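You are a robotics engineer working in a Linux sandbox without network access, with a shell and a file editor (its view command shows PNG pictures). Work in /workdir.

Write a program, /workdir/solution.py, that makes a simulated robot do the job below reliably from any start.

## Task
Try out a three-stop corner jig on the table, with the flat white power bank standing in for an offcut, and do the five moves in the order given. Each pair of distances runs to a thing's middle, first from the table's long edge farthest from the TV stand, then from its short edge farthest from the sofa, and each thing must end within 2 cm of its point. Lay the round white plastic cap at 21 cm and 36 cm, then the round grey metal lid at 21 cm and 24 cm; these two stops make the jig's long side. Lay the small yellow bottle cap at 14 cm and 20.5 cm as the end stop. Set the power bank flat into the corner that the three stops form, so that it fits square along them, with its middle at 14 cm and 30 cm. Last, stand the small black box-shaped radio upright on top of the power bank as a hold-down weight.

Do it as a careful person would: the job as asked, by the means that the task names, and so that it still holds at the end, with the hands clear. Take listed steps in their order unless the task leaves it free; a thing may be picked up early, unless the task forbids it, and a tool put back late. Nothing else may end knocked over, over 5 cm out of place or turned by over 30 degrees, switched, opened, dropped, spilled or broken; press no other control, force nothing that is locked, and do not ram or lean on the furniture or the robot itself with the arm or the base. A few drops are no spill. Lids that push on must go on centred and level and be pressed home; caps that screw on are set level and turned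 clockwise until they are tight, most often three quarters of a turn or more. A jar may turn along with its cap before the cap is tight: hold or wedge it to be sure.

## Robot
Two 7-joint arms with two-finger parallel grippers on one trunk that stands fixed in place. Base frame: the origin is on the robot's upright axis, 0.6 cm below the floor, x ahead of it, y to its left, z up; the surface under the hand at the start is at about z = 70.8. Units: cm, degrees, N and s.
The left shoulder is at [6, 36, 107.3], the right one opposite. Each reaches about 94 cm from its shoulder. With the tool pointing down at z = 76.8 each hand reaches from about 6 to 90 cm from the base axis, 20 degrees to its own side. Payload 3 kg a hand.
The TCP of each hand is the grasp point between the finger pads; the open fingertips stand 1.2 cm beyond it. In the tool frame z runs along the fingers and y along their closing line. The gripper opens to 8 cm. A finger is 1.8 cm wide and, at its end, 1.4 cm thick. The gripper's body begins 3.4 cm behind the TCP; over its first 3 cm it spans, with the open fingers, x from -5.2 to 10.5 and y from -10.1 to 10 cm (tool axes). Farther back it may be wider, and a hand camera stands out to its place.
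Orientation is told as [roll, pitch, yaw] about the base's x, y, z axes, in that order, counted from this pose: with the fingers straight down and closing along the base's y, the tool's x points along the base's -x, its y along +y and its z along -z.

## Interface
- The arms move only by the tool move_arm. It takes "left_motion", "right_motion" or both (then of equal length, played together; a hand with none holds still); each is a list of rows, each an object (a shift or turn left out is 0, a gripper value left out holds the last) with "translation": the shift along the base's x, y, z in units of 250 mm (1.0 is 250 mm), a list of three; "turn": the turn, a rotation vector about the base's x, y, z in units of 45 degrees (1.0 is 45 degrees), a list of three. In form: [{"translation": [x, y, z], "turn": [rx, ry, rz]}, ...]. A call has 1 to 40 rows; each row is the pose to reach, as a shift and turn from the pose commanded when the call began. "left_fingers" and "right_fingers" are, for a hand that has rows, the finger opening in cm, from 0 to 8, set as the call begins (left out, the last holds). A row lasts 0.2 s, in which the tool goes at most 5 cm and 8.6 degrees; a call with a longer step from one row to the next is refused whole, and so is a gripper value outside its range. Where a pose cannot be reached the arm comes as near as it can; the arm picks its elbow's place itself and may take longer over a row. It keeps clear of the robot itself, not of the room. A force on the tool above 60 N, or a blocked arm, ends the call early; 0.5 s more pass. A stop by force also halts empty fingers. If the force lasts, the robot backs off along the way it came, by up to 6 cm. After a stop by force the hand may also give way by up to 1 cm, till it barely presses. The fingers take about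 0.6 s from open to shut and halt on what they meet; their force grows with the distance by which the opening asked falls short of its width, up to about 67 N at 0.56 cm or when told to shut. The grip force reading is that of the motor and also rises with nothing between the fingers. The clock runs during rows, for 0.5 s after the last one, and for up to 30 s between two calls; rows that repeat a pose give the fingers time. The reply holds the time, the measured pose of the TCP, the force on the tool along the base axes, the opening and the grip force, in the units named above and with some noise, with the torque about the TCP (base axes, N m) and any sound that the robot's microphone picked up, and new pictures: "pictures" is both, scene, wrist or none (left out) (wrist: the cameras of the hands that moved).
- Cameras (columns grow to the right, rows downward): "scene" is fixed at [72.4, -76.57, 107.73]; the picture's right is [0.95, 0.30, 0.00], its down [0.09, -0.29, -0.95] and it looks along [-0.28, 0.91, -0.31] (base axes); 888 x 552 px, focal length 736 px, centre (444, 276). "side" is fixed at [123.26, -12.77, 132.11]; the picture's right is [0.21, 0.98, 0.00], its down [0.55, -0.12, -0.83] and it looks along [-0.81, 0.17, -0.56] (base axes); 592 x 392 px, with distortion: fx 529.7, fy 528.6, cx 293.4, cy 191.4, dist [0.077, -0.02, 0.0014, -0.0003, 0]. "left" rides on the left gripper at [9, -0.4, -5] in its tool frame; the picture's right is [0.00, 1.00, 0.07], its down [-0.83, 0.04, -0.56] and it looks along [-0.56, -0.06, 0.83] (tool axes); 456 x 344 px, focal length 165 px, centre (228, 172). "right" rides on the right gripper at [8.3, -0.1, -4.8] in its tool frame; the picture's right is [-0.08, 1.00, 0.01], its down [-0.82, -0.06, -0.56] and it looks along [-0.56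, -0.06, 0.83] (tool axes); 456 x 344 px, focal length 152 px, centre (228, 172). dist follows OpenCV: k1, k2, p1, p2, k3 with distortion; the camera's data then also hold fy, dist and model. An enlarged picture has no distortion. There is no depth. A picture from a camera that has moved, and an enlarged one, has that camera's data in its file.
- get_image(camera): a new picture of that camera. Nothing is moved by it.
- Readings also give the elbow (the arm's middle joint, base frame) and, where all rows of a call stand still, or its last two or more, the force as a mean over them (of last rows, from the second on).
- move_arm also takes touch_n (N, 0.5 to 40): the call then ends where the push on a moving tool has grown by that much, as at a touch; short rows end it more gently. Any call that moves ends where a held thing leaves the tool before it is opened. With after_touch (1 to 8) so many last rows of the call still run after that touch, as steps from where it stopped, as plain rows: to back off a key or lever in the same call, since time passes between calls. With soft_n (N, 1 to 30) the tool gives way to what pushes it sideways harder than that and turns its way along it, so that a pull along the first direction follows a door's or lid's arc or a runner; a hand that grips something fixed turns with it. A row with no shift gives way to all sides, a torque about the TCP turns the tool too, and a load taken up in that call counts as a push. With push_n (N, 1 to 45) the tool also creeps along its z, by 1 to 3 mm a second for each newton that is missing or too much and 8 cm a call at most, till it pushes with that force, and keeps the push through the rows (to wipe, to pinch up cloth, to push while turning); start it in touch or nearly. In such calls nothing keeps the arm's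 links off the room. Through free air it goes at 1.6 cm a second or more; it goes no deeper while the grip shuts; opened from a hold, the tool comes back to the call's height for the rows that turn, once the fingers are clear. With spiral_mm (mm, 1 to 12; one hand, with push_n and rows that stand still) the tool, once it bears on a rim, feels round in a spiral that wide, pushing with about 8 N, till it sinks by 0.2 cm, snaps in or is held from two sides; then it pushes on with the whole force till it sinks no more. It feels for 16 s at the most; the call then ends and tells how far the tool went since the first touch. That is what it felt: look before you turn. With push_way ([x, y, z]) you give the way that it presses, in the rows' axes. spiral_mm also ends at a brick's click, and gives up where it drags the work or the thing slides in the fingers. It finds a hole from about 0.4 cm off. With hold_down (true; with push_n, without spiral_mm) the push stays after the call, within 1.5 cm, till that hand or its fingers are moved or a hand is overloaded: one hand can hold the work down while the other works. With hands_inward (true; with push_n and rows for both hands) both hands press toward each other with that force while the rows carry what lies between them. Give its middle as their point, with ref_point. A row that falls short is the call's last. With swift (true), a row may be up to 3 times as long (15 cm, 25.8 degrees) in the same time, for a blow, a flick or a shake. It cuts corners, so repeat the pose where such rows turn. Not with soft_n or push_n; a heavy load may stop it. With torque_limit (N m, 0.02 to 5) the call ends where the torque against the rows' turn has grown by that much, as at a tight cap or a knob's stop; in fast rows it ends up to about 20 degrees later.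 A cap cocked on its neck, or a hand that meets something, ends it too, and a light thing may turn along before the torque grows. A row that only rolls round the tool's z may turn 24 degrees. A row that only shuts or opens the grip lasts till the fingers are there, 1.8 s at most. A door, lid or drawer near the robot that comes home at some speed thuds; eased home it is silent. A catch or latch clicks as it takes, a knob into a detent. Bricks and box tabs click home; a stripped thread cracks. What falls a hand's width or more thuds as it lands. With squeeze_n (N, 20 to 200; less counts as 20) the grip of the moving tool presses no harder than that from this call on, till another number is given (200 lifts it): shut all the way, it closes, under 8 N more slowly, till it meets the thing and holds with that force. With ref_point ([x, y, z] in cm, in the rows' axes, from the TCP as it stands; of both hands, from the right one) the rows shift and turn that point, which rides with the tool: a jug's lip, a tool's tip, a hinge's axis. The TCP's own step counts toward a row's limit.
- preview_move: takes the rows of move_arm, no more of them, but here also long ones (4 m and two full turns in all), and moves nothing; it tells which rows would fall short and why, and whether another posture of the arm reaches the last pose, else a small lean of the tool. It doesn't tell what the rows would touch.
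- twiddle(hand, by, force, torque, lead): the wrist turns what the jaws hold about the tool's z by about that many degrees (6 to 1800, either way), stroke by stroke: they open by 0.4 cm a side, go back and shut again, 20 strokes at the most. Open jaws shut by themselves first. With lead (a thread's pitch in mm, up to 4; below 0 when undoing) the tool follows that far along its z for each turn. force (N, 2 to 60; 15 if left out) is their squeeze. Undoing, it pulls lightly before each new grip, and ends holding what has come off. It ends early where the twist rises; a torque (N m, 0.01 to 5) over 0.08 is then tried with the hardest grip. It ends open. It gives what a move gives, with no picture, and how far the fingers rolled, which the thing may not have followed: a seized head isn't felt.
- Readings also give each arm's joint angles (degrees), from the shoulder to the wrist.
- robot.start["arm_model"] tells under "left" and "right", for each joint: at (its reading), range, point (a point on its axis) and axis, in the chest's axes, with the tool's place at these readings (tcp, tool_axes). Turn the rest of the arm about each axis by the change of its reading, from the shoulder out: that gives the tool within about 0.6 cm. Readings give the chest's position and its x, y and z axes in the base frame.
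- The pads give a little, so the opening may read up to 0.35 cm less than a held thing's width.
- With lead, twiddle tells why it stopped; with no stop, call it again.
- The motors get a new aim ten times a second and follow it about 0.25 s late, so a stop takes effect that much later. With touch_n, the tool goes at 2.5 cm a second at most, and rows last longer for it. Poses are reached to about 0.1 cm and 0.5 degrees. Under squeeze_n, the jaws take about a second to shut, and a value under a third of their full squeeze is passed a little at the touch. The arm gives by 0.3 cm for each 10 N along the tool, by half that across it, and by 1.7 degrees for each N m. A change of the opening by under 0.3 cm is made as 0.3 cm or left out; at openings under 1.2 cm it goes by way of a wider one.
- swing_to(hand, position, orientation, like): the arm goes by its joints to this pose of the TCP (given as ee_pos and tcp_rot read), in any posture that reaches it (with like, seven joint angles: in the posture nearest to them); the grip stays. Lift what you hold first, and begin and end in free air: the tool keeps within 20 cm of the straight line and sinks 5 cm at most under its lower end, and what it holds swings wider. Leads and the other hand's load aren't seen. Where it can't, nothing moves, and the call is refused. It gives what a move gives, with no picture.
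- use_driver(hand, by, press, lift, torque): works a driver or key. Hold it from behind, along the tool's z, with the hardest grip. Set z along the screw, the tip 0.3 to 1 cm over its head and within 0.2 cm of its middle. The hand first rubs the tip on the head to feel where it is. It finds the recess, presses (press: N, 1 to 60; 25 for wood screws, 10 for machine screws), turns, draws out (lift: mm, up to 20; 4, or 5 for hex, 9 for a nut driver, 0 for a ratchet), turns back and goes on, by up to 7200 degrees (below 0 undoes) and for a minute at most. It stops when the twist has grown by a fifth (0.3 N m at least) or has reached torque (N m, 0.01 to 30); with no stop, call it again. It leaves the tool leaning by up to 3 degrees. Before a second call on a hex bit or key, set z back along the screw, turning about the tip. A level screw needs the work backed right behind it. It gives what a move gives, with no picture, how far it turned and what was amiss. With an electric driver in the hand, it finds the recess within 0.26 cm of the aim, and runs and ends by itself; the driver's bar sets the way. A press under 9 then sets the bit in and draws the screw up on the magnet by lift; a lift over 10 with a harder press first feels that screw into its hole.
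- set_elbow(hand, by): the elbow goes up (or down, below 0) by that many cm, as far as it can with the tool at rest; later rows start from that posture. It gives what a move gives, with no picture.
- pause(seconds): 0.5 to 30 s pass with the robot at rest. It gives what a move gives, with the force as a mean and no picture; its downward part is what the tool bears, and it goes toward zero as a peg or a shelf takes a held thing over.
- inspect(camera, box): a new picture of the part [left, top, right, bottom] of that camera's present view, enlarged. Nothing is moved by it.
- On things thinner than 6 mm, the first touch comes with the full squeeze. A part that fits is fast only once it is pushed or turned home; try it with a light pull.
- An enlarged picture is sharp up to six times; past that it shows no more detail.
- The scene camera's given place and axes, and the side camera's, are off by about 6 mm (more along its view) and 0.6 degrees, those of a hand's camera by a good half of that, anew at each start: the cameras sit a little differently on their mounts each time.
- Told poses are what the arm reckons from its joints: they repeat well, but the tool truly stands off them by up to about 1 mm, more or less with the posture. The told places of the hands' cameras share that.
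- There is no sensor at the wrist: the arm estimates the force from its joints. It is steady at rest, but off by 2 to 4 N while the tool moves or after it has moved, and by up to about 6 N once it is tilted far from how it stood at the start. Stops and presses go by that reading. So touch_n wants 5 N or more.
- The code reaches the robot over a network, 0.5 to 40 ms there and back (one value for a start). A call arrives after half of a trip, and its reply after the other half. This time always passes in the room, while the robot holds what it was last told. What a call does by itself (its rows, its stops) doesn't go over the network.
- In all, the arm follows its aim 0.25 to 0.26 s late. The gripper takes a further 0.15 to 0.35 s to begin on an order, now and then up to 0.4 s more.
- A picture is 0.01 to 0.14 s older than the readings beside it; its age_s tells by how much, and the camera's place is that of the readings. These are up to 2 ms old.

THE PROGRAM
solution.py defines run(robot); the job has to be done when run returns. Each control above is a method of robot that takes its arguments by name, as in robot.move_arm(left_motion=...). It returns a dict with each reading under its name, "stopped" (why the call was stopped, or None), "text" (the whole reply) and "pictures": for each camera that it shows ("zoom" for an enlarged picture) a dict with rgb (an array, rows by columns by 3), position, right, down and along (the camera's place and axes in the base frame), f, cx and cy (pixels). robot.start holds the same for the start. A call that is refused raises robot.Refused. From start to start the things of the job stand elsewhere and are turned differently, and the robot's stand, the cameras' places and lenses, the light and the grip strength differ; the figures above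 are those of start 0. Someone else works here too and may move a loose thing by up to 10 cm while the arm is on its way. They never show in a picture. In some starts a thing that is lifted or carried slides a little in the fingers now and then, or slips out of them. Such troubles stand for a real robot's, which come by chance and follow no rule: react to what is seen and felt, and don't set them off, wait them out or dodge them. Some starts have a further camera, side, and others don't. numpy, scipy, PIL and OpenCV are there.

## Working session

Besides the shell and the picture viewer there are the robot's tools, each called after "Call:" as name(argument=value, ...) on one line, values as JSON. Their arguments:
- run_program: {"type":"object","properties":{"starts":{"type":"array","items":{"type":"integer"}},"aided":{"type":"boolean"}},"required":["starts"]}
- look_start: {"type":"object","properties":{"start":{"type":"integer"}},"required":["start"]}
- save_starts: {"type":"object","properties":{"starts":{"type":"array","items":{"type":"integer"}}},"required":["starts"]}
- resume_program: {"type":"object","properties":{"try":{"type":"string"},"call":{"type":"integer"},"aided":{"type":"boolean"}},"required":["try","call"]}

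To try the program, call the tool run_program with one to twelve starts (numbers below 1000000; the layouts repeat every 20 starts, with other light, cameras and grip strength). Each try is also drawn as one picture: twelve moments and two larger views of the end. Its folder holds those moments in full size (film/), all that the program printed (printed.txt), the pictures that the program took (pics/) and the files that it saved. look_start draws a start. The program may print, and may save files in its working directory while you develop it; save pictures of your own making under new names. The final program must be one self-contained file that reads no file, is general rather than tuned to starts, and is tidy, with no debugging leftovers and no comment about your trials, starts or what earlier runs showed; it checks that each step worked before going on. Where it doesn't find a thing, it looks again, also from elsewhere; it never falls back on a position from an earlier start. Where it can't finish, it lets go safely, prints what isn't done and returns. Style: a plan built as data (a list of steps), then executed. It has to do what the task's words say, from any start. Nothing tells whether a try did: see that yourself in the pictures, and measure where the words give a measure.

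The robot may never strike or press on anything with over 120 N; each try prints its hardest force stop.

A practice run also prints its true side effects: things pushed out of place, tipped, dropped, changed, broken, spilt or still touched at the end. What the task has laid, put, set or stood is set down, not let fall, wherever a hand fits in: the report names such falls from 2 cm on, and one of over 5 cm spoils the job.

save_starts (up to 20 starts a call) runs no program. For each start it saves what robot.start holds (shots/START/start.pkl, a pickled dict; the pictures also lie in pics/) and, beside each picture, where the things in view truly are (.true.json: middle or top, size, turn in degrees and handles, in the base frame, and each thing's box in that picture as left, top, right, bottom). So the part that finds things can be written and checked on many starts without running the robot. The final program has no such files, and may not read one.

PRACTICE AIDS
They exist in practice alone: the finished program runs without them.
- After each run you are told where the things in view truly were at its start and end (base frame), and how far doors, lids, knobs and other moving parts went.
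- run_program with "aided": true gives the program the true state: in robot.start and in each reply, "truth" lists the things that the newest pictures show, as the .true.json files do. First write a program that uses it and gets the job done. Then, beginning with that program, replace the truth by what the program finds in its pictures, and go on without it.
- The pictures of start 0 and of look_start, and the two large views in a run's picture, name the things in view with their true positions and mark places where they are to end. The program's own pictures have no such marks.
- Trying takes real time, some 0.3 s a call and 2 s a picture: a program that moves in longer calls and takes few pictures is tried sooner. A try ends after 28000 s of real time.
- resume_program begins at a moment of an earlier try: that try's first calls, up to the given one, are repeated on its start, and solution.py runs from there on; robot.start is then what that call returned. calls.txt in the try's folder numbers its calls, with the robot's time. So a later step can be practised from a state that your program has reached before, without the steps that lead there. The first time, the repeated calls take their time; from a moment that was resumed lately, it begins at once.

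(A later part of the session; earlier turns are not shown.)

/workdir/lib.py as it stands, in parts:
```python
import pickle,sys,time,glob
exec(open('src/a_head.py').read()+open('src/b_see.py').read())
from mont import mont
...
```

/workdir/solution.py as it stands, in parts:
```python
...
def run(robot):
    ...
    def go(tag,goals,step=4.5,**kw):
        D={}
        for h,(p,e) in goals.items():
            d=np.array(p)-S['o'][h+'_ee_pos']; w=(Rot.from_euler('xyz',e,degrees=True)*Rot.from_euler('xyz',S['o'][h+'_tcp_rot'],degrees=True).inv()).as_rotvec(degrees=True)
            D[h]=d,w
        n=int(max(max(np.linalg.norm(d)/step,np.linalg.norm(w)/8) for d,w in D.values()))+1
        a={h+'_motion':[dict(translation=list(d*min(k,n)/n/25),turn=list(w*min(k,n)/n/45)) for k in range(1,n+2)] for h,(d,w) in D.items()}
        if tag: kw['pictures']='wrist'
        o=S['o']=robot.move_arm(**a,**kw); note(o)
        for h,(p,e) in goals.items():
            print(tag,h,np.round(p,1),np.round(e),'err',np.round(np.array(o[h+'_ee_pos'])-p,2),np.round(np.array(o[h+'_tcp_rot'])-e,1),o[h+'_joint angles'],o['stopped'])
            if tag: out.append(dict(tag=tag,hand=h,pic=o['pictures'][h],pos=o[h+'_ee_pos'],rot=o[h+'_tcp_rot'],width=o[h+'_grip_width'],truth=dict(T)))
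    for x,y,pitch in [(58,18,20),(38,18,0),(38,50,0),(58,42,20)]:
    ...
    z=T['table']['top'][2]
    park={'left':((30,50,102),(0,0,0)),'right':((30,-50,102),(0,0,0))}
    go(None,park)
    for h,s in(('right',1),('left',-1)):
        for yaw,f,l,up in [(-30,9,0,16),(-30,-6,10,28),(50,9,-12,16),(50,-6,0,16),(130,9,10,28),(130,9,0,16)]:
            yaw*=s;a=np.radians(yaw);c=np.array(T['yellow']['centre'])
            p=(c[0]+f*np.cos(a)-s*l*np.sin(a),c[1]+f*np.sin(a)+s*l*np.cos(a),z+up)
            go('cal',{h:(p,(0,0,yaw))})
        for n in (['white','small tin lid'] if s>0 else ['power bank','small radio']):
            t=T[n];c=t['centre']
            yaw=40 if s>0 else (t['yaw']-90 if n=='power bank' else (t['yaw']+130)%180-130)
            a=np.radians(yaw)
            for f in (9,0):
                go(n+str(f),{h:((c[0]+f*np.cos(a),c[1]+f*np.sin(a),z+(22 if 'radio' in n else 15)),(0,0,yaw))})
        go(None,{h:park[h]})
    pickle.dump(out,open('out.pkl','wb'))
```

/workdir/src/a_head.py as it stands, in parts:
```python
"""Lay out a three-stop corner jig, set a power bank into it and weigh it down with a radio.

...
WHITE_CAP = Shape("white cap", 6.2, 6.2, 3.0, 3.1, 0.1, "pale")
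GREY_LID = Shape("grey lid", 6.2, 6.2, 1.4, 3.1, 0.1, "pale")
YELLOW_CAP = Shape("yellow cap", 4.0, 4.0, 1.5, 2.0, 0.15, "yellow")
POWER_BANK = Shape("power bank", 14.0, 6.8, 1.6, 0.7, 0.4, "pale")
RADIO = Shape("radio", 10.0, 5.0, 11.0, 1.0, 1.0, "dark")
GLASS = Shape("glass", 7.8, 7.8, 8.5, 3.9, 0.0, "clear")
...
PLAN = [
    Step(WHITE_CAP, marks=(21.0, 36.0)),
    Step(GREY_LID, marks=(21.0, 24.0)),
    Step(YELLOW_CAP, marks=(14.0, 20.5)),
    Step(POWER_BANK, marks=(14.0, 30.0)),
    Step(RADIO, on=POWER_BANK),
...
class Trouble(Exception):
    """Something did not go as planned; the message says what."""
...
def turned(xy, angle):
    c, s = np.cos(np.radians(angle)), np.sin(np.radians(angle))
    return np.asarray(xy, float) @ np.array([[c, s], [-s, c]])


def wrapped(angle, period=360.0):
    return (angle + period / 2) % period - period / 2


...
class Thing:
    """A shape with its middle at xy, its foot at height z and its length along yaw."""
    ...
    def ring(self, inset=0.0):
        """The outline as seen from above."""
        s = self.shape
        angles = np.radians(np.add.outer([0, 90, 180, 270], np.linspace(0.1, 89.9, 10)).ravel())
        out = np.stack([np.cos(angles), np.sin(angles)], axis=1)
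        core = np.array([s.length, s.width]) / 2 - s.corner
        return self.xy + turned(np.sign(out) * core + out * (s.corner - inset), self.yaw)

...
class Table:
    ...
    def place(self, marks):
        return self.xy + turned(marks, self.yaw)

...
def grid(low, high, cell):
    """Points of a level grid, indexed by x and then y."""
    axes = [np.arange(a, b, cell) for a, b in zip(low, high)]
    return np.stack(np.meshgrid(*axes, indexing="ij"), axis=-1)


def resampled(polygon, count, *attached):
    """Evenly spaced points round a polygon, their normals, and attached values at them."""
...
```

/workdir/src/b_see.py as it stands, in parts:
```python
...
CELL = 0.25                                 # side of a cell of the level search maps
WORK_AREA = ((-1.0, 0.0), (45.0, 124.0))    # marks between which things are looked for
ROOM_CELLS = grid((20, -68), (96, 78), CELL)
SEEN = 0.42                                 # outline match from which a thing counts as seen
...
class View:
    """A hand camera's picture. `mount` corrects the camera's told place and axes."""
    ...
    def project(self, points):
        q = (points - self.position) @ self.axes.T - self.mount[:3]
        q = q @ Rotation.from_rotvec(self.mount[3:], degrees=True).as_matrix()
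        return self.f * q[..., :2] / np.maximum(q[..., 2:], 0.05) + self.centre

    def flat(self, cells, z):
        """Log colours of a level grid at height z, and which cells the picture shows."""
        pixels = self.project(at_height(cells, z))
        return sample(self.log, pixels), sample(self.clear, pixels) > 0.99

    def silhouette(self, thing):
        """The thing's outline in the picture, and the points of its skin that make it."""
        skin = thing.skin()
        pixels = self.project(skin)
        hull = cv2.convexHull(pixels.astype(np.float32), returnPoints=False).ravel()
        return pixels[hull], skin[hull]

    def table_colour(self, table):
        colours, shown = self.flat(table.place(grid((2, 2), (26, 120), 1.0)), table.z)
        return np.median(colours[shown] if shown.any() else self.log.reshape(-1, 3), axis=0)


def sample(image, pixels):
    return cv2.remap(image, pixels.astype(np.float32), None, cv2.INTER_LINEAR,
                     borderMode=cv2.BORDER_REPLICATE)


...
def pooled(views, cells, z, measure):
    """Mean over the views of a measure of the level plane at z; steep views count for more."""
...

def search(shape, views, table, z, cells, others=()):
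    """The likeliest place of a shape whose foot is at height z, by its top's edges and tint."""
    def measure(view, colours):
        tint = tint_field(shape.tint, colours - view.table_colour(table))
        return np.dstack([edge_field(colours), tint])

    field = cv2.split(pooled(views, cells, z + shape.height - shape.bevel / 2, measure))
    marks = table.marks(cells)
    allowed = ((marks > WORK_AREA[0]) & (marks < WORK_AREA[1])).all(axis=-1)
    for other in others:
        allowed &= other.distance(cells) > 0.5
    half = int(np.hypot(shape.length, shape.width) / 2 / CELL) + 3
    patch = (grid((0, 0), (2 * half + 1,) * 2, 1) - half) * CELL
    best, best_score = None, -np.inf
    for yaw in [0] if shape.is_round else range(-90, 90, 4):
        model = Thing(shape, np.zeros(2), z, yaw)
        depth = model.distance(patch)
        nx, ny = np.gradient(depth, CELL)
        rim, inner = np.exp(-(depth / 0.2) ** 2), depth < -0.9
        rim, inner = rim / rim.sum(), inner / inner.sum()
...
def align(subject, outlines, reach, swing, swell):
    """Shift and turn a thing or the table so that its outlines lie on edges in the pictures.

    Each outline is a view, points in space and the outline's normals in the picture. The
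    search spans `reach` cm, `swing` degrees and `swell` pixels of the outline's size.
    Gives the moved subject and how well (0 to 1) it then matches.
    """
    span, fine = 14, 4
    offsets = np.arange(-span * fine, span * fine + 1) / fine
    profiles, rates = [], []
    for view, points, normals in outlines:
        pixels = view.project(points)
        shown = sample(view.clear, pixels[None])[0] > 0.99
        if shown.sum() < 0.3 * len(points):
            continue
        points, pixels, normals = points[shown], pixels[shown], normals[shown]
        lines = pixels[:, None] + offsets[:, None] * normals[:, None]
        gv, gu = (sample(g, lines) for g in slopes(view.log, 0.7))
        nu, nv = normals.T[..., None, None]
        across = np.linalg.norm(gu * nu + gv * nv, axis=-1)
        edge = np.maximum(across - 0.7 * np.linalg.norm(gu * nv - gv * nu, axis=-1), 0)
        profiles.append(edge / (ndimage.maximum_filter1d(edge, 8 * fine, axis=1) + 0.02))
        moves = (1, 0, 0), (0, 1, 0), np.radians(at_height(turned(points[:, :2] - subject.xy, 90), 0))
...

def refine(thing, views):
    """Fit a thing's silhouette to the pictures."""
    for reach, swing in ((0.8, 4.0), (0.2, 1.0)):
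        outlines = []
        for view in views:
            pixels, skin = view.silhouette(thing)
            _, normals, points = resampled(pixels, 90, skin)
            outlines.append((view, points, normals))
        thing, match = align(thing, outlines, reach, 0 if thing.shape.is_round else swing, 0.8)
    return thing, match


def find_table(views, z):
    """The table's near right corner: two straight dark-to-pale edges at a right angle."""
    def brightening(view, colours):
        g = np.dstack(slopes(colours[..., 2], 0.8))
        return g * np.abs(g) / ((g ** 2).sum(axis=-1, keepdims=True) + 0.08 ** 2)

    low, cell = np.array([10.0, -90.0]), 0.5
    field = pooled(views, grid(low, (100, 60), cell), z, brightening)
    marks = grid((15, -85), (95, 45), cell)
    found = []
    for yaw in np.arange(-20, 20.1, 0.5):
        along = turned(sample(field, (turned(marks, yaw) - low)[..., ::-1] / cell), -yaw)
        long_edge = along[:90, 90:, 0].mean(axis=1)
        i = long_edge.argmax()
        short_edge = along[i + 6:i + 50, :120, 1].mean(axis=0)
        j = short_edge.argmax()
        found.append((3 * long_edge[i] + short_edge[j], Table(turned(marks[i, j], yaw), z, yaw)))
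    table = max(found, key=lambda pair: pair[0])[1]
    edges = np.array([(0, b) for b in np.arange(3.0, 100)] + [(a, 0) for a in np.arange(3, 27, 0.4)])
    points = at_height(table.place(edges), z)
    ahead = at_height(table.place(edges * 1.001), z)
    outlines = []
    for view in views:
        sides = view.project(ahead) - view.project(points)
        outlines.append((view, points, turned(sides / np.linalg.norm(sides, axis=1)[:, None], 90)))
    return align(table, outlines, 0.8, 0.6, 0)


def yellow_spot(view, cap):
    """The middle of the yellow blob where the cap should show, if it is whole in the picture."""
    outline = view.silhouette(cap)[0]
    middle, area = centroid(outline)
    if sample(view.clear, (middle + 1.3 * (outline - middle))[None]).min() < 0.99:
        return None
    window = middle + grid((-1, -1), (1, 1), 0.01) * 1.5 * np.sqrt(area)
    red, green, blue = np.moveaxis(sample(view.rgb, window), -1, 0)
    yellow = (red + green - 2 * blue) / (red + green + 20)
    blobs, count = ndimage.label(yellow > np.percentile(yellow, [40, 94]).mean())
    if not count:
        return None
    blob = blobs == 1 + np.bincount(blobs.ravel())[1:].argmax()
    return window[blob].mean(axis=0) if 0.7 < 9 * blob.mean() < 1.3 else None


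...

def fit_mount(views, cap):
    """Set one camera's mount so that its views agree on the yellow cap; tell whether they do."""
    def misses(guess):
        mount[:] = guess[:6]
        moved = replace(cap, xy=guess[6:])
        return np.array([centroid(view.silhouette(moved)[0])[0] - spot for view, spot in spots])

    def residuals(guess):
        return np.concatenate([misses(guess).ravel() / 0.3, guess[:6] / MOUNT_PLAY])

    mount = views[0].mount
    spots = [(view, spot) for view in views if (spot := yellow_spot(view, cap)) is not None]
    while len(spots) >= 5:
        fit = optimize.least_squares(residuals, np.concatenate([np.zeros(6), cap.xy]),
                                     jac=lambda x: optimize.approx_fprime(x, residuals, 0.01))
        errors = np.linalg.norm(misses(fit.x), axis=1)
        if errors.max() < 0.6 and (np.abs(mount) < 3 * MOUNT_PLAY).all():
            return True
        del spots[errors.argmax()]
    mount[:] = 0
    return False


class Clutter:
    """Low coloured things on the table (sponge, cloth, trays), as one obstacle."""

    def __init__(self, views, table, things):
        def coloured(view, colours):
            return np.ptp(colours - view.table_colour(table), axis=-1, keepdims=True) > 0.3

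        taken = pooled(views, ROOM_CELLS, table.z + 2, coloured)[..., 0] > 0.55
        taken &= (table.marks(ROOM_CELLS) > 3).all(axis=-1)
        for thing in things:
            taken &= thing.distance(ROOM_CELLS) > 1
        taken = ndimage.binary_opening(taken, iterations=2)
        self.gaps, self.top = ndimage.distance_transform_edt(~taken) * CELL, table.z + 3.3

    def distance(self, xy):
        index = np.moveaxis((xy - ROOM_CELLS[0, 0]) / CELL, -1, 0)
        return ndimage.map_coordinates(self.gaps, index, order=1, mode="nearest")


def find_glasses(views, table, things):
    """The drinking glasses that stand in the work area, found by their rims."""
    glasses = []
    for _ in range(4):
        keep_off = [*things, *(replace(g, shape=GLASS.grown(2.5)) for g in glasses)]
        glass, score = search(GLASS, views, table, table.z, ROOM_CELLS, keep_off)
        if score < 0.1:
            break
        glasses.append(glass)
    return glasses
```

View /workdir/v/a.png

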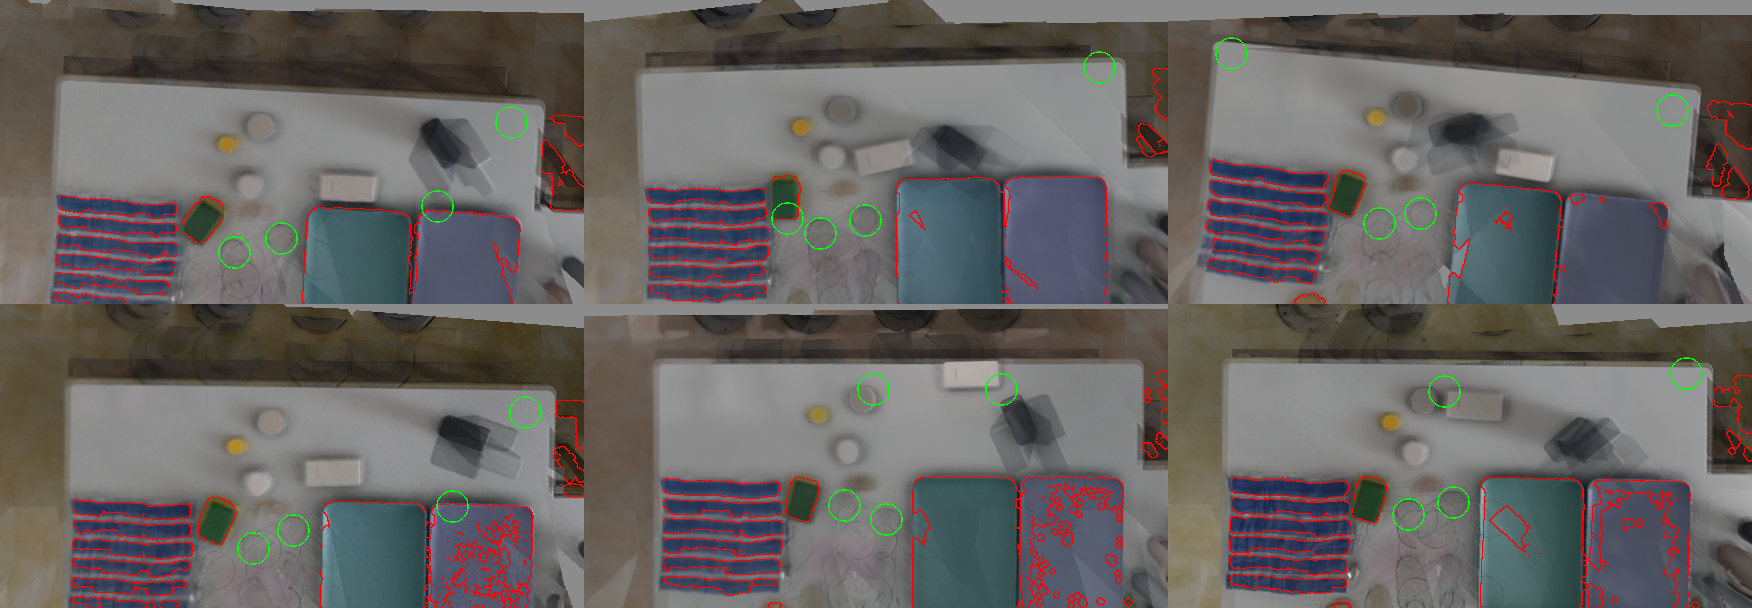

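```bash
cd /workdir; python3 - <<'E'
s=open('src/b_see.py').read()
i=s.index('class Clutter')
s=s[:i]+'''class Clutter:
    """The low, coloured things on the table (sponge, cloth, trays) as one obstacle."""

    def __init__(self, views, table, things):
        def coloured(view, colours):
            return np.ptp(colours - view.table_colour(table), axis=-1, keepdims=True) > 0.28

        taken = pooled(views, ROOM_CELLS, table.z + 2, coloured)[..., 0] > 0.55
        taken &= (table.marks(ROOM_CELLS) > 3).all(axis=-1) & open_cells(ROOM_CELLS, table, things, 1)
        self.taken = ndimage.binary_opening(taken, iterations=2)
        self.gaps, self.top = ndimage.distance_transform_edt(~self.taken) * CELL, table.z + 3.3

    def distance(self, xy):
        index = np.moveaxis((xy - ROOM_CELLS[0, 0]) / CELL, -1, 0)
        return ndimage.map_coordinates(self.gaps, index, order=1, mode="nearest")


def find_glasses(views, table, clutter, things):
    """The drinking glasses that stand among the clutter, found by their rims."""
    depth = table.marks(ROOM_CELLS)[..., 0]
    front = np.percentile(depth[clutter.taken], 15) if clutter.taken.any() else 0
    allowed = open_cells(ROOM_CELLS, table, [clutter, *things], 2.5) & (depth > front)
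    glasses = []
    while len(glasses) < 4:
        glass, score = search(GLASS, views, table, table.z, ROOM_CELLS, allowed)
        if score < 0.12:
            break
        glasses.append(glass)
        allowed &= glass.distance(ROOM_CELLS) > 3
    return glasses


'''
s=s.replace('''def search(shape, views, table, z, cells, others=()):''','''def open_cells(cells, table, others, margin):
    """Which cells lie in the work area and clear of other things."""
    marks = table.marks(cells)
    free = ((marks > WORK_AREA[0]) & (marks < WORK_AREA[1])).all(axis=-1)
    for other in others:
        free &= other.distance(cells) > margin
    return free


def search(shape, views, table, z, cells, allowed):''')
s=s.replace('''    marks = table.marks(cells)
    allowed = ((marks > WORK_AREA[0]) & (marks < WORK_AREA[1])).all(axis=-1)
    for other in others:
        allowed &= other.distance(cells) > 0.5
''','')
s=s.replace('''def refine(thing, views):
    """Fit a thing's silhouette to the pictures."""''','''def refine(thing, views, others=()):
    """Fit a thing's silhouette to the pictures, leaving out what taller things hide."""''')
s=s.replace('''            _, normals, points = resampled(pixels, 90, skin)
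            outlines.append((view, points, normals))
''','''            pixels, normals, points = resampled(pixels, 90, skin)
            hidden = np.zeros_like(view.clear)
            for other in others:
                if other.top > thing.top + 3:
                    cv2.fillConvexPoly(hidden, view.silhouette(other)[0].round().astype(np.int32), 1)
            shown = sample(hidden, pixels[None])[0] == 0
            outlines.append((view, points[shown], normals[shown]))
''')
s=s.replace('''        pixels = view.project(points)
        shown = sample(view.clear, pixels[None])[0] > 0.99
        if shown.sum() < 0.3 * len(points):
''','''        pixels = view.project(points)
        shown = view.shows(pixels)
        if shown.sum() < 25:
''')
s=s.replace('''        return sample(self.log, pixels), sample(self.clear, pixels) > 0.99
''','''        return sample(self.log, pixels), self.shows(pixels)

    def shows(self, pixels):
        """Which pixels are in the picture and not covered by the hand."""
        u, v = np.moveaxis(pixels.round().astype(int), -1, 0)
        return self.clear[v.clip(0, len(self.clear) - 1), u.clip(0, len(self.clear.T) - 1)] > 0
''')
s=s.replace("if sample(view.clear, (middle + 1.3 * (outline - middle))[None]).min() < 0.99:","if not view.shows(middle + 1.4 * (outline - middle)).all():")
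open('src/b_see.py','w').write(s)
E
cat > src/c_move.py <<'E'
# ---------------------------------------------------------------- moving

FINGERTIP = 1.2         # from the TCP to the fingertips
FULL_OPENING = 8.0
REACH = (27.0, 77.5)    # level distance from the shoulder at which a hand can point down
TRAVEL = 17.0           # height over the table at which an empty hand clears everything


class Arm:
    """One arm. A pose is (x, y, z, yaw, pitch); at yaw 0 the camera is on the robot's side."""

    def __init__(self, robot, side):
        self.robot, self.side, self.reply = robot, side, robot.start
        self.sign = 1 if side == "left" else -1
        self.shoulder = np.array([6.0, 36.0 * self.sign])
        self.mount = np.zeros(6)
        self.calibrated = False

    def reading(self, name):
        return np.array(self.reply[f"{self.side}_{name}"])

    @property
    def rotation(self):
        return Rotation.from_euler("xyz", self.reading("tcp_rot"), degrees=True)

    @property
    def pose(self):
        position, (_, pitch, yaw) = self.reading("ee_pos"), self.reading("tcp_rot")
        return self.pose_at(position[:2], position[2], yaw, pitch)

    def easy_yaw(self, xy):
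        """The yaw at which the last joint is in the middle of its range."""
        dx, dy = xy - self.shoulder
        return np.degrees(np.arctan2(dy, dx)) - 45 * self.sign

    def pose_at(self, xy, z, yaw, pitch=0.0):
        easy = self.easy_yaw(xy)
        return np.array([*xy, z, easy + wrapped(yaw - easy), pitch])

    def reaches(self, xy, spare=0.0):
        return REACH[0] + spare <= np.linalg.norm(xy - self.shoulder) <= REACH[1] - spare

    def nearest(self, xy):
        """The point nearest to xy over which the hand can hover with ease."""
        out = np.linalg.norm(xy - self.shoulder)
        return self.shoulder + (xy - self.shoulder) * np.clip(out, REACH[0] + 5, REACH[1]) / out

    def move(self, *poses, step=4.5, turn=8.0, fingers=None, **options):
        """Go through poses, by `step` cm and `turn` degrees a row. Gives why it stopped, or None."""
        path = [self.pose]
        for pose in poses:
            change = pose - path[-1]
            count = max(np.linalg.norm(change[:3]) / step, np.linalg.norm(change[3:]) / turn)
            path += list(np.linspace(path[-1], pose, int(count) + 2)[1:])
        path, per_call = path[1:] + path[-1:], min(40, int(170 / turn))
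        for first in range(0, len(path), per_call):
            rows = [self.row(pose) for pose in path[first:first + per_call]]
            if stopped := self.play(rows, fingers, **options):
                return stopped
        return None

    def row(self, pose):
        turn = Rotation.from_euler("xyz", [0, pose[4], pose[3]], degrees=True) * self.rotation.inv()
        return {"translation": ((pose[:3] - self.reading("ee_pos")) / 25).tolist(),
                "turn": (turn.as_rotvec(degrees=True) / 45).tolist()}

    def play(self, rows, fingers, **options):
        if fingers is not None:
            options[f"{self.side}_fingers"] = float(np.clip(fingers, 0, FULL_OPENING))
        self.reply = self.robot.move_arm(**{f"{self.side}_motion": rows}, **options)
        return self.reply["stopped"]

    def go(self, *poses, **options):
        """Move where nothing should be in the way."""
        if stopped := self.move(*poses, **options):
            raise Trouble(stopped)

    def at_height(self, z):
        pose = self.pose
        pose[2], pose[4] = z, 0
        return pose

    def rise(self, z):
        """Go straight up to z, unless the hand is there already."""
        if self.pose[2] < z - 0.5:
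            self.move(self.at_height(z), step=3)

    def feel_down(self, pose):
        """Creep down to a pose; tell whether the hand met something on the way."""
        return self.move(pose, step=0.25, touch_n=6) is not None

    def grip(self, opening, **options):
        """Set the fingers, wait for them and give the opening they came to."""
        self.play([{"translation": [0, 0, 0]}] * 5, opening, **options)
        return float(self.reading("grip_width"))

    def look(self):
        picture = self.robot.get_image(camera=self.side)["pictures"][self.side]
        return View(picture, self.reading("ee_pos"), self.rotation.as_matrix() * [-1, 1, -1],
                    self.reading("grip_width"), self.mount)


def hand_underside(opening):
    """Points on the fingers, body, housing, camera and wrist, from the TCP at yaw 0."""
    def slab(x, y, z):
        axes = [np.linspace(a, b, int(abs(b - a) / 1.6) + 2) for a, b in (x, y)]
        return at_height(list(product(*axes)), z)

    parts = [slab((-2.8, 2.8), (-10.2, 10.2), 3.4), slab((3.7, 5.2), (-1.9, 1.9), 3.4),
             slab((-11.3, -4.0), (-2.2, 2.2), 3.4),
             at_height([turned((9.0, 0), angle) for angle in range(0, 360, 15)], 10.5)]
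    for side in (-1, 1):
        inner = side * opening / 2
        parts += [slab((-0.9, 0.9), (inner, inner + side * 1.4), -FINGERTIP),
                  slab((-1.0, 1.0), (inner + side * 1.4, inner + side * 2.6), 2.0)]
    return np.concatenate(parts)


def posed(points, pose):
    """Points given from the TCP at yaw 0, with the hand at a pose."""
    return np.column_stack([turned(points[:, :2], pose[3]), points[:, 2]]) + pose[:3]


def clearance(points, obstacles):
    """The least level gap from points to what stands as high as they are, and that obstacle."""
    gaps = [(o.distance(points[points[:, 2] < o.top, :2]).min(initial=99), o) for o in obstacles]
    return min(gaps, key=lambda pair: pair[0], default=(99, None))


def grasp_height(thing):
    return max(thing.z + FINGERTIP + 0.2, thing.top - 2.4)


def best_grasp(arm, thing, obstacles, near_yaw=None, not_at=()):
    """The pose and opening with the most room for an arm to hold a thing where it stands."""
    easy = arm.easy_yaw(thing.xy)
    liked = easy + 30 * arm.sign if near_yaw is None else near_yaw
    yaws = np.arange(0, 360, 7.5) if thing.shape.is_round else thing.yaw + np.array([0, 180])
    options = []
    for yaw, play in product(yaws, (0.6, 1.1, 1.8)):
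        pose = arm.pose_at(thing.xy, grasp_height(thing), yaw)
        opening = min(thing.shape.width + play, FULL_OPENING)
        if abs(pose[3] - easy) < 145:
            room = clearance(posed(hand_underside(opening), pose), obstacles)[0]
            merit = min(room, 0.5) + 0.5 * min(room, 2.5) + 0.4 * play - abs(pose[3] - liked) / 300
            merit -= sum(abs(pose[3] - failed) < 25 for failed in not_at)
            options.append((merit, pose, opening))
    return max(options, key=lambda option: option[0])[1:]


def carry_route(points, start, end, obstacles, table):
    """Poses that take the hand and its load from above `start` to above `end`.

    The load stays low and over the table: of many ways round, the one that has to rise least
    is taken, and it rises only where something stands in the way.
    """
    def route(corners):
        runs = np.concatenate([[0], np.cumsum(np.linalg.norm(np.diff(corners, axis=0) * scale, axis=1))])
        at = np.linspace(0, runs[-1], int(runs[-1] / 1.5) + 2)
        poses = np.column_stack([np.interp(at, runs, column) for column in np.transpose(corners)])
        swept = np.array([posed(points, pose)[:, :2] for pose in poses])
        heights = np.full(len(poses), lowest)
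        for obstacle in obstacles:
            needed = np.where(obstacle.distance(swept) < 1.2, obstacle.top + 0.9 - points[:, 2], 0)
            heights = np.maximum(heights, needed.max(axis=1))
        poses[:, 2] = ndimage.maximum_filter1d(heights, 3)
        overhang = np.maximum(6 - table.marks(poses[:, :2])[:, 0], 0)
        rises = poses[:, 2] - lowest
        return runs[-1] + 25 * rises.max() + 0.5 * rises.sum() + overhang.sum(), poses

    scale, lowest = np.array([1, 1, 0, 0.2, 0]), max(start[2], end[2] - 0.5) + 1.4
    first, last = table.marks(start[:2])[1], table.marks(end[:2])[1]
    routes = [route([start, end])]
    for lane, lead, yaw in product(range(5, 26, 4), (-0.15, 0, 0.3), np.linspace(start[3], end[3], 3)):
        for tail in (0.6, 1.0):
            vias = [(*table.place((lane, first + share * (last - first))), 0, turn, 0)
                    for share, turn in ((lead, (start[3] + yaw) / 2), (tail, yaw))]
            routes.append(route([start, *vias, end]))
    return min(routes, key=lambda pair: pair[0])[1]


E
cat > src/d_job.py <<'E'
# ---------------------------------------------------------------- working

TABLE_GUESS = 70.5      # rough height of the top, until it has been touched
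SURVEY_POSES = [(60, 12, 20), (40, 10, 0), (38, 38, 0), (58, 42, 20)]   # x, y to the arm's side, pitch
SURVEY_HEIGHT = 102.0
# Views of the yellow cap for calibration: yaw from the easiest, the TCP's offset, its height.
MOUNT_POSES = [(70, (2, 0), 17), (70, (-8, 10), 28), (0, (2, -9), 17), (0, (-7, 0), 17),
               (0, (-3, 10), 20), (-70, (0, -10), 28), (-70, (2, 0), 17)]
ATTEMPTS = 6


class Job:
    """What is known about the table and the things on it, and the ways to change that."""

    def __init__(self, robot):
        self.arms = [Arm(robot, "right"), Arm(robot, "left")]
        self.troubles = (Trouble, robot.Refused)
        self.table = None
        self.things = {}
        self.scenery = []
        self.failed_yaws = []

    # -- looking

    def others(self, shape):
        return [thing for thing in self.things.values() if thing.shape != shape]

    def obstacles(self, shape):
        return self.others(shape) + self.scenery

    def survey_views(self, offset=0.0):
        views = []
        for arm in self.arms:
            for x, y, pitch in SURVEY_POSES:
                xy = np.array([x + offset, (y - 2 * offset) * arm.sign])
                self.travel(arm, arm.pose_at(xy, SURVEY_HEIGHT - 1.5 * abs(offset), 0, pitch))
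                views.append(arm.look())
        return views

    def find(self, shape, views, others):
        """Where views show a thing, if they do: at its last place or wherever it matches better."""
        allowed = open_cells(ROOM_CELLS, self.table, others, 0.5)
        guess, score = search(shape, views, self.table, self.table.z, ROOM_CELLS, allowed)
        guesses = [guess] if score > 0.25 else []
        if shape in self.things:
            guesses.append(self.things[shape])
        fits = [refine(guess, views, others) for guess in guesses]
        thing, match = max(fits, key=lambda fit: fit[1], default=(None, 0))
        return thing if match > SEEN else None

    def take_stock(self, views):
        found = {}
        for shape in (RADIO, YELLOW_CAP, POWER_BANK, WHITE_CAP, GREY_LID):
            if thing := self.find(shape, views, list(found.values())):
                found[shape] = thing
        self.things = found
        clutter = Clutter(views, self.table, found.values())
        self.scenery = [clutter, *find_glasses(views, self.table, clutter, found.values())]

    def survey(self, *wanted):
        """Look the table over, again from other places while a wanted thing is missing."""
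        for offset in (0, 4, -4):
            self.take_stock(self.survey_views(offset))
            missing = [shape.name for shape in wanted if shape not in self.things]
            if not missing:
                return
        raise Trouble(f"can't find the {' and the '.join(missing)}")

    def prepare(self):
        """Find the table and the things, touch the top for its height and true up the cameras."""
        views = self.survey_views()
        self.table = find_table(views, TABLE_GUESS)[0]
        self.take_stock(views)
        self.table = replace(self.table, z=self.touch_table(self.arms[0]))
        self.things = {shape: replace(thing, z=self.table.z) for shape, thing in self.things.items()}
        for arm in self.arms:
            self.calibrate(arm)
        views = self.survey_views()
        self.table, match = find_table(views, self.table.z)
        if match < SEEN:
            raise Trouble("can't find the table's edges")
        self.take_stock(views)

    def touch_table(self, arm):
        spots = self.table.place(grid((10, 12), (20, 45), 3).reshape(-1, 2))
        poses = [arm.pose_at(xy, self.table.z + FINGERTIP, self.table.yaw) for xy in spots]
        hand = hand_underside(FULL_OPENING)
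        pose = max(poses, key=lambda p: min(clearance(posed(hand, p), self.obstacles(None))[0], 6) + p[1] / 50)
        self.travel(arm, pose + (0, 0, TRAVEL, 0, 0), fingers=FULL_OPENING)
        arm.go(pose + (0, 0, 4, 0, 0))
        heights = [np.inf]
        while len(heights) < 5 and arm.feel_down(pose - (0, 0, 3.5, 0, 0)):
            heights.append(arm.pose[2] - FINGERTIP)
            arm.go(arm.at_height(arm.pose[2] + 0.8))
            if abs(heights[-1] - heights[-2]) < 0.15:
                return min(heights[-2:])
        raise Trouble("can't feel the table's top")

    def calibrate(self, arm):
        for _ in range(3):
            if YELLOW_CAP not in self.things:
                self.survey(YELLOW_CAP)
            cap, views = self.things[YELLOW_CAP], []
            for turn, (ahead, aside), height in MOUNT_POSES:
                yaw = arm.easy_yaw(cap.xy) + turn * arm.sign
                xy = arm.nearest(cap.xy + turned((ahead, aside * arm.sign), yaw))
                self.travel(arm, arm.pose_at(xy, self.table.z + height, yaw))
                views.append(arm.look())
            if fit_mount(views, cap):
                return
            del self.things[YELLOW_CAP]
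        raise Trouble(f"the {arm.side} camera's views of the yellow cap don't agree")

    def confirm(self, arm, thing):
        """Look for a thing near where it is thought to be, from where the hand is."""
        views = [arm.look()]
        cells = grid(thing.xy - 12, thing.xy + 12, CELL)
        near = np.linalg.norm(cells - thing.xy, axis=-1) < 3
        guess, score = search(thing.shape, views, self.table, thing.z, cells, near)
        seen, match = refine(guess, views, self.others(thing.shape))
        if score < 0.25 or match < SEEN:
            raise Trouble(f"the {thing.shape.name} isn't where it was thought to be")
        self.things[thing.shape] = seen
        return seen

    # -- moving

    def park(self, arm):
        pose = arm.pose_at(np.array([33.0, 52.0 * arm.sign]), SURVEY_HEIGHT, 0)
        if np.abs(arm.pose - pose).max() > 2:
            arm.rise(self.travel_height)
            arm.go(pose)

    @property
    def travel_height(self):
        return (self.table.z if self.table else TABLE_GUESS) + TRAVEL

    def travel(self, arm, pose, **options):
        """Take an empty hand to a pose above everything, with the other arm out of the way."""
        self.park(next(other for other in self.arms if other is not arm))
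        arm.rise(self.travel_height)
        arm.go(pose, **options)

    def hover_height(self, thing):
        return max(self.travel_height, thing.top + 10)

    def approach(self, arm, shape):
        """Bring the open hand over a thing until a fresh look finds it right below."""
        for _ in range(3):
            thing = self.things[shape]
            pose, opening = best_grasp(arm, thing, self.obstacles(shape), not_at=self.failed_yaws)
            over = arm.pose_at(arm.nearest(thing.xy), self.hover_height(thing), pose[3])
            self.travel(arm, over, fingers=opening)
            seen = self.confirm(arm, thing)
            twist = wrapped(seen.yaw - thing.yaw, 180)
            if np.linalg.norm(seen.xy - thing.xy) < 0.6 and abs(twist) < 5:
                return arm.pose_at(seen.xy, pose[2], pose[3] + twist)
        raise Trouble(f"the {shape.name} doesn't stay in one place")

    def pick(self, arm, shape):
        pose = self.approach(arm, shape)
        above = pose.copy()
        above[2] = arm.pose[2]
        close = pose.copy()
        close[2] = self.things[shape].top + FINGERTIP + 0.8
        arm.go(above)
        if arm.move(close, step=0.5, touch_n=8) or arm.move(pose, step=0.3, touch_n=8):
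            if arm.pose[2] > pose[2] + 0.3:
                self.failed_yaws.append(pose[3])
                raise Trouble(f"the hand met something on its way down to the {shape.name}")
        if np.linalg.norm(arm.pose[:3] - pose[:3]) > 0.6:
            raise Trouble(f"the {arm.side} hand doesn't get to the {shape.name}")
        width = arm.grip(0, squeeze_n=20 if shape.is_round else 45)
        if abs(width - shape.width) > 0.8:
            raise Trouble(f"the fingers shut to {width:.1f} cm on the {shape.name}")
        return pose

    def set_down(self, arm, pose):
        """Lower what the hand holds until it rests on something at about the pose's height."""
        for _ in range(2):
            if arm.feel_down(pose - (0, 0, 0.8, 0, 0)) and arm.pose[2] < pose[2] + 0.9:
                return
        raise Trouble("the load doesn't come to rest at the height it should")

    def let_go(self, arm):
        arm.grip(arm.reading("grip_width") + 1.2)

    def carry(self, arm, goal):
        """Move a thing to its goal with one arm, and look where it has ended up."""
        shape = goal.shape
        start = self.pick(arm, shape)
        thing, obstacles = self.things[shape], self.obstacles(shape)
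        end = best_grasp(arm, goal, obstacles, near_yaw=start[3])[0]
        rim = resampled(replace(thing, xy=np.zeros(2), yaw=0).ring(), 24)[0]
        load = at_height(np.concatenate([rim, rim[::3] / 2]), thing.z - start[2])
        points = np.concatenate([hand_underside(shape.width), load])
        shifts = [np.array([*turned(xy, self.table.yaw), 0, 0, 0])
                  for xy in product((0, -1.5, 1.5), (0, -2, 2))]
        landing = end + max(shifts, key=lambda shift: min(
            clearance(posed(load, end + shift), obstacles)[0], 1.3) * (goal.z < self.table.z + 0.5))
        arm.go(*carry_route(points, start, landing, obstacles, self.table), step=2, turn=8)
        self.set_down(arm, landing)
        if (landing != end).any():
            held = self.confirm(arm, replace(goal, xy=landing[:2]))
            end = arm.pose_at(arm.pose[:2] + goal.xy - held.xy, arm.pose[2], end[3])
            arm.go(arm.at_height(end[2] + 0.4), end + (0, 0, 0.4, 0, 0), step=0.5)
            self.set_down(arm, end)
        self.let_go(arm)
        arm.rise(self.hover_height(goal))
        self.confirm(arm, goal)

    # -- deciding

    def goal(self, step):
        if step.on is None:
            return Thing(step.shape, self.table.place(step.marks), self.table.z, self.table.yaw + 90)
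        base = self.things[step.on]
        return Thing(step.shape, base.xy, base.top, base.yaw)

    def is_done(self, step, within):
        if any(shape not in self.things for shape in (step.shape, step.on) if shape):
            return False
        thing, goal = self.things[step.shape], self.goal(step)
        square = step.shape.is_round or abs(wrapped(thing.yaw - goal.yaw, 180)) < 5 * within
        return square and np.linalg.norm(thing.xy - goal.xy) < within

    def free_spot(self, shape, arms):
        """A roomy place for a thing that the given arms all reach, away from the jig."""
        jig = [self.goal(step) for step in PLAN if step.marks]
        thing, hand = self.things[shape], hand_underside(FULL_OPENING)
        spots = [Thing(shape, xy, self.table.z, self.table.yaw + 90)
                 for xy in self.table.place(grid((8, 8), (23, 112), 2).reshape(-1, 2))
                 if all(arm.reaches(xy, spare=5) for arm in arms)]

        def merit(spot):
            points = np.concatenate([posed(hand, [*spot.xy, spot.z, spot.yaw + turn]) for turn in (0, 180)])
            room = clearance(at_height(points[:, :2], spot.z), self.obstacles(shape) + jig)[0]
            return min(room, 8) - 0.05 * np.linalg.norm(spot.xy - thing.xy)

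        if not spots:
            raise Trouble(f"there is no place within reach to put the {shape.name} down")
        return max(spots, key=merit)

    def in_the_way(self, arm, thing):
        """The other thing of the job, if any, that leaves no room for this one or for the hand."""
        pose, opening = best_grasp(arm, thing, self.obstacles(thing.shape))
        body = at_height(resampled(thing.ring(inset=0.6), 40)[0], thing.z + 0.5)
        room, other = clearance(np.concatenate([posed(hand_underside(opening), pose), body]),
                                self.others(thing.shape))
        return other if room < 0.4 else None

    def arm_for(self, *things):
        """The arm that reaches all the things best, if one does."""
        able = [arm for arm in self.arms if all(arm.reaches(thing.xy) for thing in things)]
        return min(able, default=None, key=lambda arm: max(
            abs(np.linalg.norm(thing.xy - arm.shoulder) - np.mean(REACH)) for thing in things))

    def advance(self, step):
        """Make the next move toward a step's goal: clear the way, pass the thing on, or place it."""
        thing, goal = self.things[step.shape], self.goal(step)
        through = self.arm_for(thing, goal)
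        taker, placer = through or self.arm_for(thing), through or self.arm_for(goal)
        if not taker or not placer:
            raise Trouble(f"the {step.shape.name} or its place is out of reach")
        blocker = self.in_the_way(taker, thing) or self.in_the_way(placer, goal)
        if blocker and (arm := self.arm_for(blocker)):
            self.carry(arm, self.free_spot(blocker.shape, [arm]))
        else:
            self.carry(taker, goal if through else self.free_spot(step.shape, self.arms))

    def recover(self):
        """Put down whatever a hand holds, open the fingers and lift both hands clear."""
        for arm in self.arms:
            if arm.pose[2] < self.travel_height - 1:
                if arm.reading("gripper_force") > 8 and arm.reading("grip_width") > 1:
                    arm.feel_down(arm.at_height(self.table.z + FINGERTIP))
                    self.let_go(arm)
                arm.rise(self.travel_height)
                arm.grip(FULL_OPENING)

    def execute(self, step):
        """Work at a step until it is seen to be done."""
        needed = [shape for shape in (step.shape, step.on) if shape]
        problem, stale = "it doesn't stay where it is put", not set(needed) <= set(self.things)
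        for _ in range(ATTEMPTS):
            try:
                if stale:
                    self.survey(*needed)
                if not self.is_done(step, within=0.7):
                    self.advance(step)
                if self.is_done(step, within=0.7):
                    self.failed_yaws = []
                    return
                stale = False
            except self.troubles as trouble:
                print(f"{step.shape.name}: {trouble}")
                problem, stale = trouble, True
                self.recover()
        raise Trouble(f"{step.shape.name}: {problem}")


def run(robot):
    job, pending = Job(robot), list(PLAN)
    try:
        job.prepare()
        for _ in range(3):
            while pending:
                job.execute(pending[0])
                pending.pop(0)
            job.survey(*(step.shape for step in PLAN))
            pending = [step for step in PLAN if not job.is_done(step, within=1.4)]
            if not pending:
                break
    except job.troubles as trouble:
        print(f"Stopped: {trouble}")
        job.recover()
    for arm in job.arms:
        job.park(arm)
    if pending:
        print("Not done: placing the " + ", the ".join(step.shape.name for step in pending))
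E
cat > src/z_debug.py <<'E'


import pickle as _pk, time as _tm, traceback as _tb
np.set_printoptions(precision=2, suppress=True, linewidth=200)
_LOG=[]; _V=[]; _T={}; _S={'t':0,'n':0}
def _f(x):
    if isinstance(x,Thing): return f"<{x.shape.name} {x.xy} z{x.z:.2f} y{x.yaw:.1f}>"
    if isinstance(x,Table): return f"<table {x.xy} z{x.z:.2f} y{x.yaw:.2f}>"
    if isinstance(x,(Shape,)): return x.name
    if isinstance(x,Step): return x.shape.name
    if isinstance(x,Arm): return x.side
    if isinstance(x,View): return f"v{x.n}"
    if isinstance(x,Job): return ''
    if isinstance(x,np.ndarray): return str(x) if x.size<9 else f"a{x.shape}"
    if isinstance(x,(list,tuple)): return '('+' '.join(_f(a) for a in (x if len(x)<9 else [x[0],'..',x[-1]]))+')'
    if isinstance(x,(float,np.floating)): return f"{x:.2f}"
    return str(x)[:200]
def _log(*a): _LOG.append(f"{_S['t']:.0f}s #{_S['n']} "+' '.join(map(str,a)))
def _wrap(owner,name,nargs=3,pre=False):
    fn=owner[name] if isinstance(owner,dict) else getattr(owner,name)
    def w(*a,**k):
        if pre: _log('>>',name,_f(a[:nargs]))
        r=fn(*a,**k)
        if not pre: _log(name,_f(a[:nargs]),'->',_f(r))
        return r
    if isinstance(owner,dict): owner[name]=w
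    else: setattr(owner,name,w)
for _n,_k in (('search',2),('refine',0),('find_table',1),('fit_mount',2),('best_grasp',2)): _wrap(globals(),_n,_k)
for _n in ('execute','carry','survey','recover'): _wrap(Job,_n,3,True)
_wrap(Job,'touch_table')
_route=carry_route
def carry_route(*a):
    r=_route(*a); _log('route',len(r),'max lift',round(r[:,2].max()-a[1][2],1),a[4].marks(r[::8,:2]).round().astype(int).tolist()); return r
_look=Arm.look
def _l(self,*a,**k):
    v=_look(self,*a,**k); v.n=len(_V)
    _V.append(dict(hand=self.side,pic=_S['pic'],pos=self.reading('ee_pos'),rot=self.reading('tcp_rot'),width=self.reading('grip_width'),truth=dict(_T),mount=self.mount,tag='',call=_S['n'])); return v
Arm.look=_l
_mv=Arm.move
def _m(self,*p,**k):
    r=_mv(self,*p,**k); _log('  move',self.side,p[-1],k,'err',(self.pose-p[-1]),'F',self.reading('ft_force'),'w',self.reading('grip_width'),self.reading('gripper_force'),(r or '')[:110]); return r
Arm.move=_m
_wrap(Arm,'grip')
class _R:
    def __init__(s,r): s._r=r; s.start=r.start; s.Refused=r.Refused
    def __getattr__(s,n):
        fn=getattr(s._r,n)
        def w(**k):
            o=fn(**k); _S['n']+=1; _S['t']=o.get('time',_S['t'])
            for p in o.get('pictures',{}).values(): _S['pic']=p
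            for l in o['text'].split('\n'):
                if 'sound' in l or 'heard' in l: _log('SOUND',l)
            for t in o.get('truth',[]):
                m=t['name']
                if m=='lid': m='white' if max(t['size'])>5 else 'yellow'
                if m in('white','yellow','small tin lid','power bank','small radio') and (m not in _T or np.abs(np.subtract(_T[m]['centre'],t['centre'])).max()>0.15 or t['tilt']!=_T[m]['tilt']): _log('   TRUE',m,t['centre'],t['yaw'],t['tilt'])
                _T[m]=t
            return o
        return w
_run=run; _print=print; _init=Job.__init__
def _i(self,r): _init(self,r); _S['job']=self
Job.__init__=_i
def print(*a): _log('PRINT',*a); _print(*[str(x)[:150] for x in a])
def run(robot):
    t0=_tm.process_time()
    try: _run(_R(robot))
    except Exception: _log(_tb.format_exc()); _print(_tb.format_exc()[-600:])
    j=_S['job']
    _log('END',_f(j.table),[a.mount for a in j.arms],[(s.name,j.table.marks(t.xy)) for s,t in j.things.items()],'cpu',round(_tm.process_time()-t0))
    open('log.txt','w').write('\n'.join(_LOG)+'\n')
    for v in _V: v['pic']={k:x for k,x in v['pic'].items() if k!='rgb'}
    _pk.dump(_V,open('views.pkl','wb'))
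E
cat > mk.sh <<'E'
#!/bin/bash
cd /workdir; cat src/a_head.py src/b_see.py src/c_move.py src/d_job.py > solution.py
[ "$1" = final ] || cat src/z_debug.py $1 >> solution.py
python3 -c "import solution"
E
chmod +x mk.sh; ./mk.sh; df -h . | tail -1
```

```text
/dev/vda        252G  1.7G   80G   3% /
```

Call:
run_program(starts=[0,3], aided=true)

```text
start 0: the program ran to its end; ended at 442 s after 251 calls; force stops 0; side effects: none; picture: runs/004_start0/film.png
truly, at the start (base frame, cm): lid middle [66.1, -6.2, 72.3], turned -150.0 degrees; table top [87.9, 4.9, 70.8], turned -93.0 degrees; small tin lid middle [51.8, -3.0, 71.5], turned -50.0 degrees; lid middle [56.3, -11.5, 71.6], turned -60.0 degrees; power bank middle [67.1, 18.7, 71.6], turned -3.0 degrees; small radio middle [54.8, 41.9, 76.3], turned -147.0 degrees; dimpled glass middle [79.3, 1.8, 75.1], turned -119.0 degrees; sponge middle [75.0, -17.4, 72.4]; tray middle [90.9, 20.6, 71.9], turned -94.0 degrees
truly, at the end (base frame, cm): lid middle [62.1, -19.6, 72.3], turned -151.0 degrees; table top [87.9, 4.9, 70.8], turned -93.0 degrees; small tin lid middle [61.3, -31.9, 71.5], turned -49.0 degrees; lid middle [54.4, -34.8, 71.6], turned -60.0 degrees; power bank middle [53.5, -23.3, 71.6], turned -2.0 degrees; small radio middle [54.8, 41.9, 76.3], turned -147.0 degrees
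power bank: the hand met something on its way down to the power bank
power bank: the hand met something on its way down to the power bank
power bank: the hand met something on its way down to the power bank
power bank: the power bank isn't where it was thought to be
power bank: the power bank isn't where it was thought to be
Stopped: power bank: the power bank isn't where it was thought to be
Not done: placing the power bank, the radio

start 3: the program ran to its end; ended at 547 s after 319 calls; force stops 0; side effects: none; picture: runs/004_start3/film.png
truly, at the start (base frame, cm): lid middle [55.8, 1.3, 71.3], turned -134.0 degrees; table top [77.6, 15.0, 69.8], turned -88.0 degrees; small tin lid middle [42.3, 3.9, 70.5], turned -110.0 degrees; lid middle [47.4, -6.2, 70.5], turned -53.0 degrees; power bank middle [48.0, 36.1, 70.6], turned 10.0 degrees; small radio middle [45.7, 14.2, 75.3], turned -113.0 degrees; dimpled glass middle [69.8, 10.8, 74.0], turned -80.0 degrees; dimpled glass middle [70.8, -0.2, 74.0], turned -92.0 degrees; dimpled glass middle [80.9, 10.2, 74.0], turned -166.0 degrees; sponge middle [67.5, -9.8, 71.4]; tray middle [79.3, 30.9, 70.8], turned -89.0 degrees; dish cloth middle [77.9, -29.9, 69.9], its own corners [[62.5, -45.9, 69.9], [92.8, -45.3, 69.9], [92.8, -14.9, 69.9], [62.5, -15.5, 69.9]], 100% lying open; dimpled glass middle [82.5, -3.2, 74.0], turned -129.0 degrees; dimpled glass middle [91.3, 10.9, 74.0], turned -65.0 degrees; teaspoon middle [81.9, -13.2, 70.5], turned 1.0 degrees
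truly, at the end (base frame, cm): lid middle [53.9, -11.6, 71.3], turned -149.0 degrees; table top [77.6, 15.0, 69.8], turned -88.0 degrees; small tin lid middle [54.1, -23.8, 70.5], turned -107.0 degrees; lid middle [47.4, -27.4, 70.5], turned -53.0 degrees; power bank middle [45.5, -15.8, 70.6], turned 2.0 degrees; small radio middle [45.7, 14.2, 75.3], turned -113.0 degrees
grey lid: stopped in row 9 (right hand): the held thing left the tool; the commanded pose is now the measured one
power bank: the power bank isn't where it was thought to be
power bank: the power bank isn't where it was thought to be
power bank: the power bank isn't where it was thought to be
power bank: the power bank isn't where it was thought to be
power bank: the power bank isn't where it was thought to be
power bank: the power bank isn't where it was thought to be
Stopped: power bank: the power bank isn't where it was thought to be
Not done: placing the power bank, the radio
```

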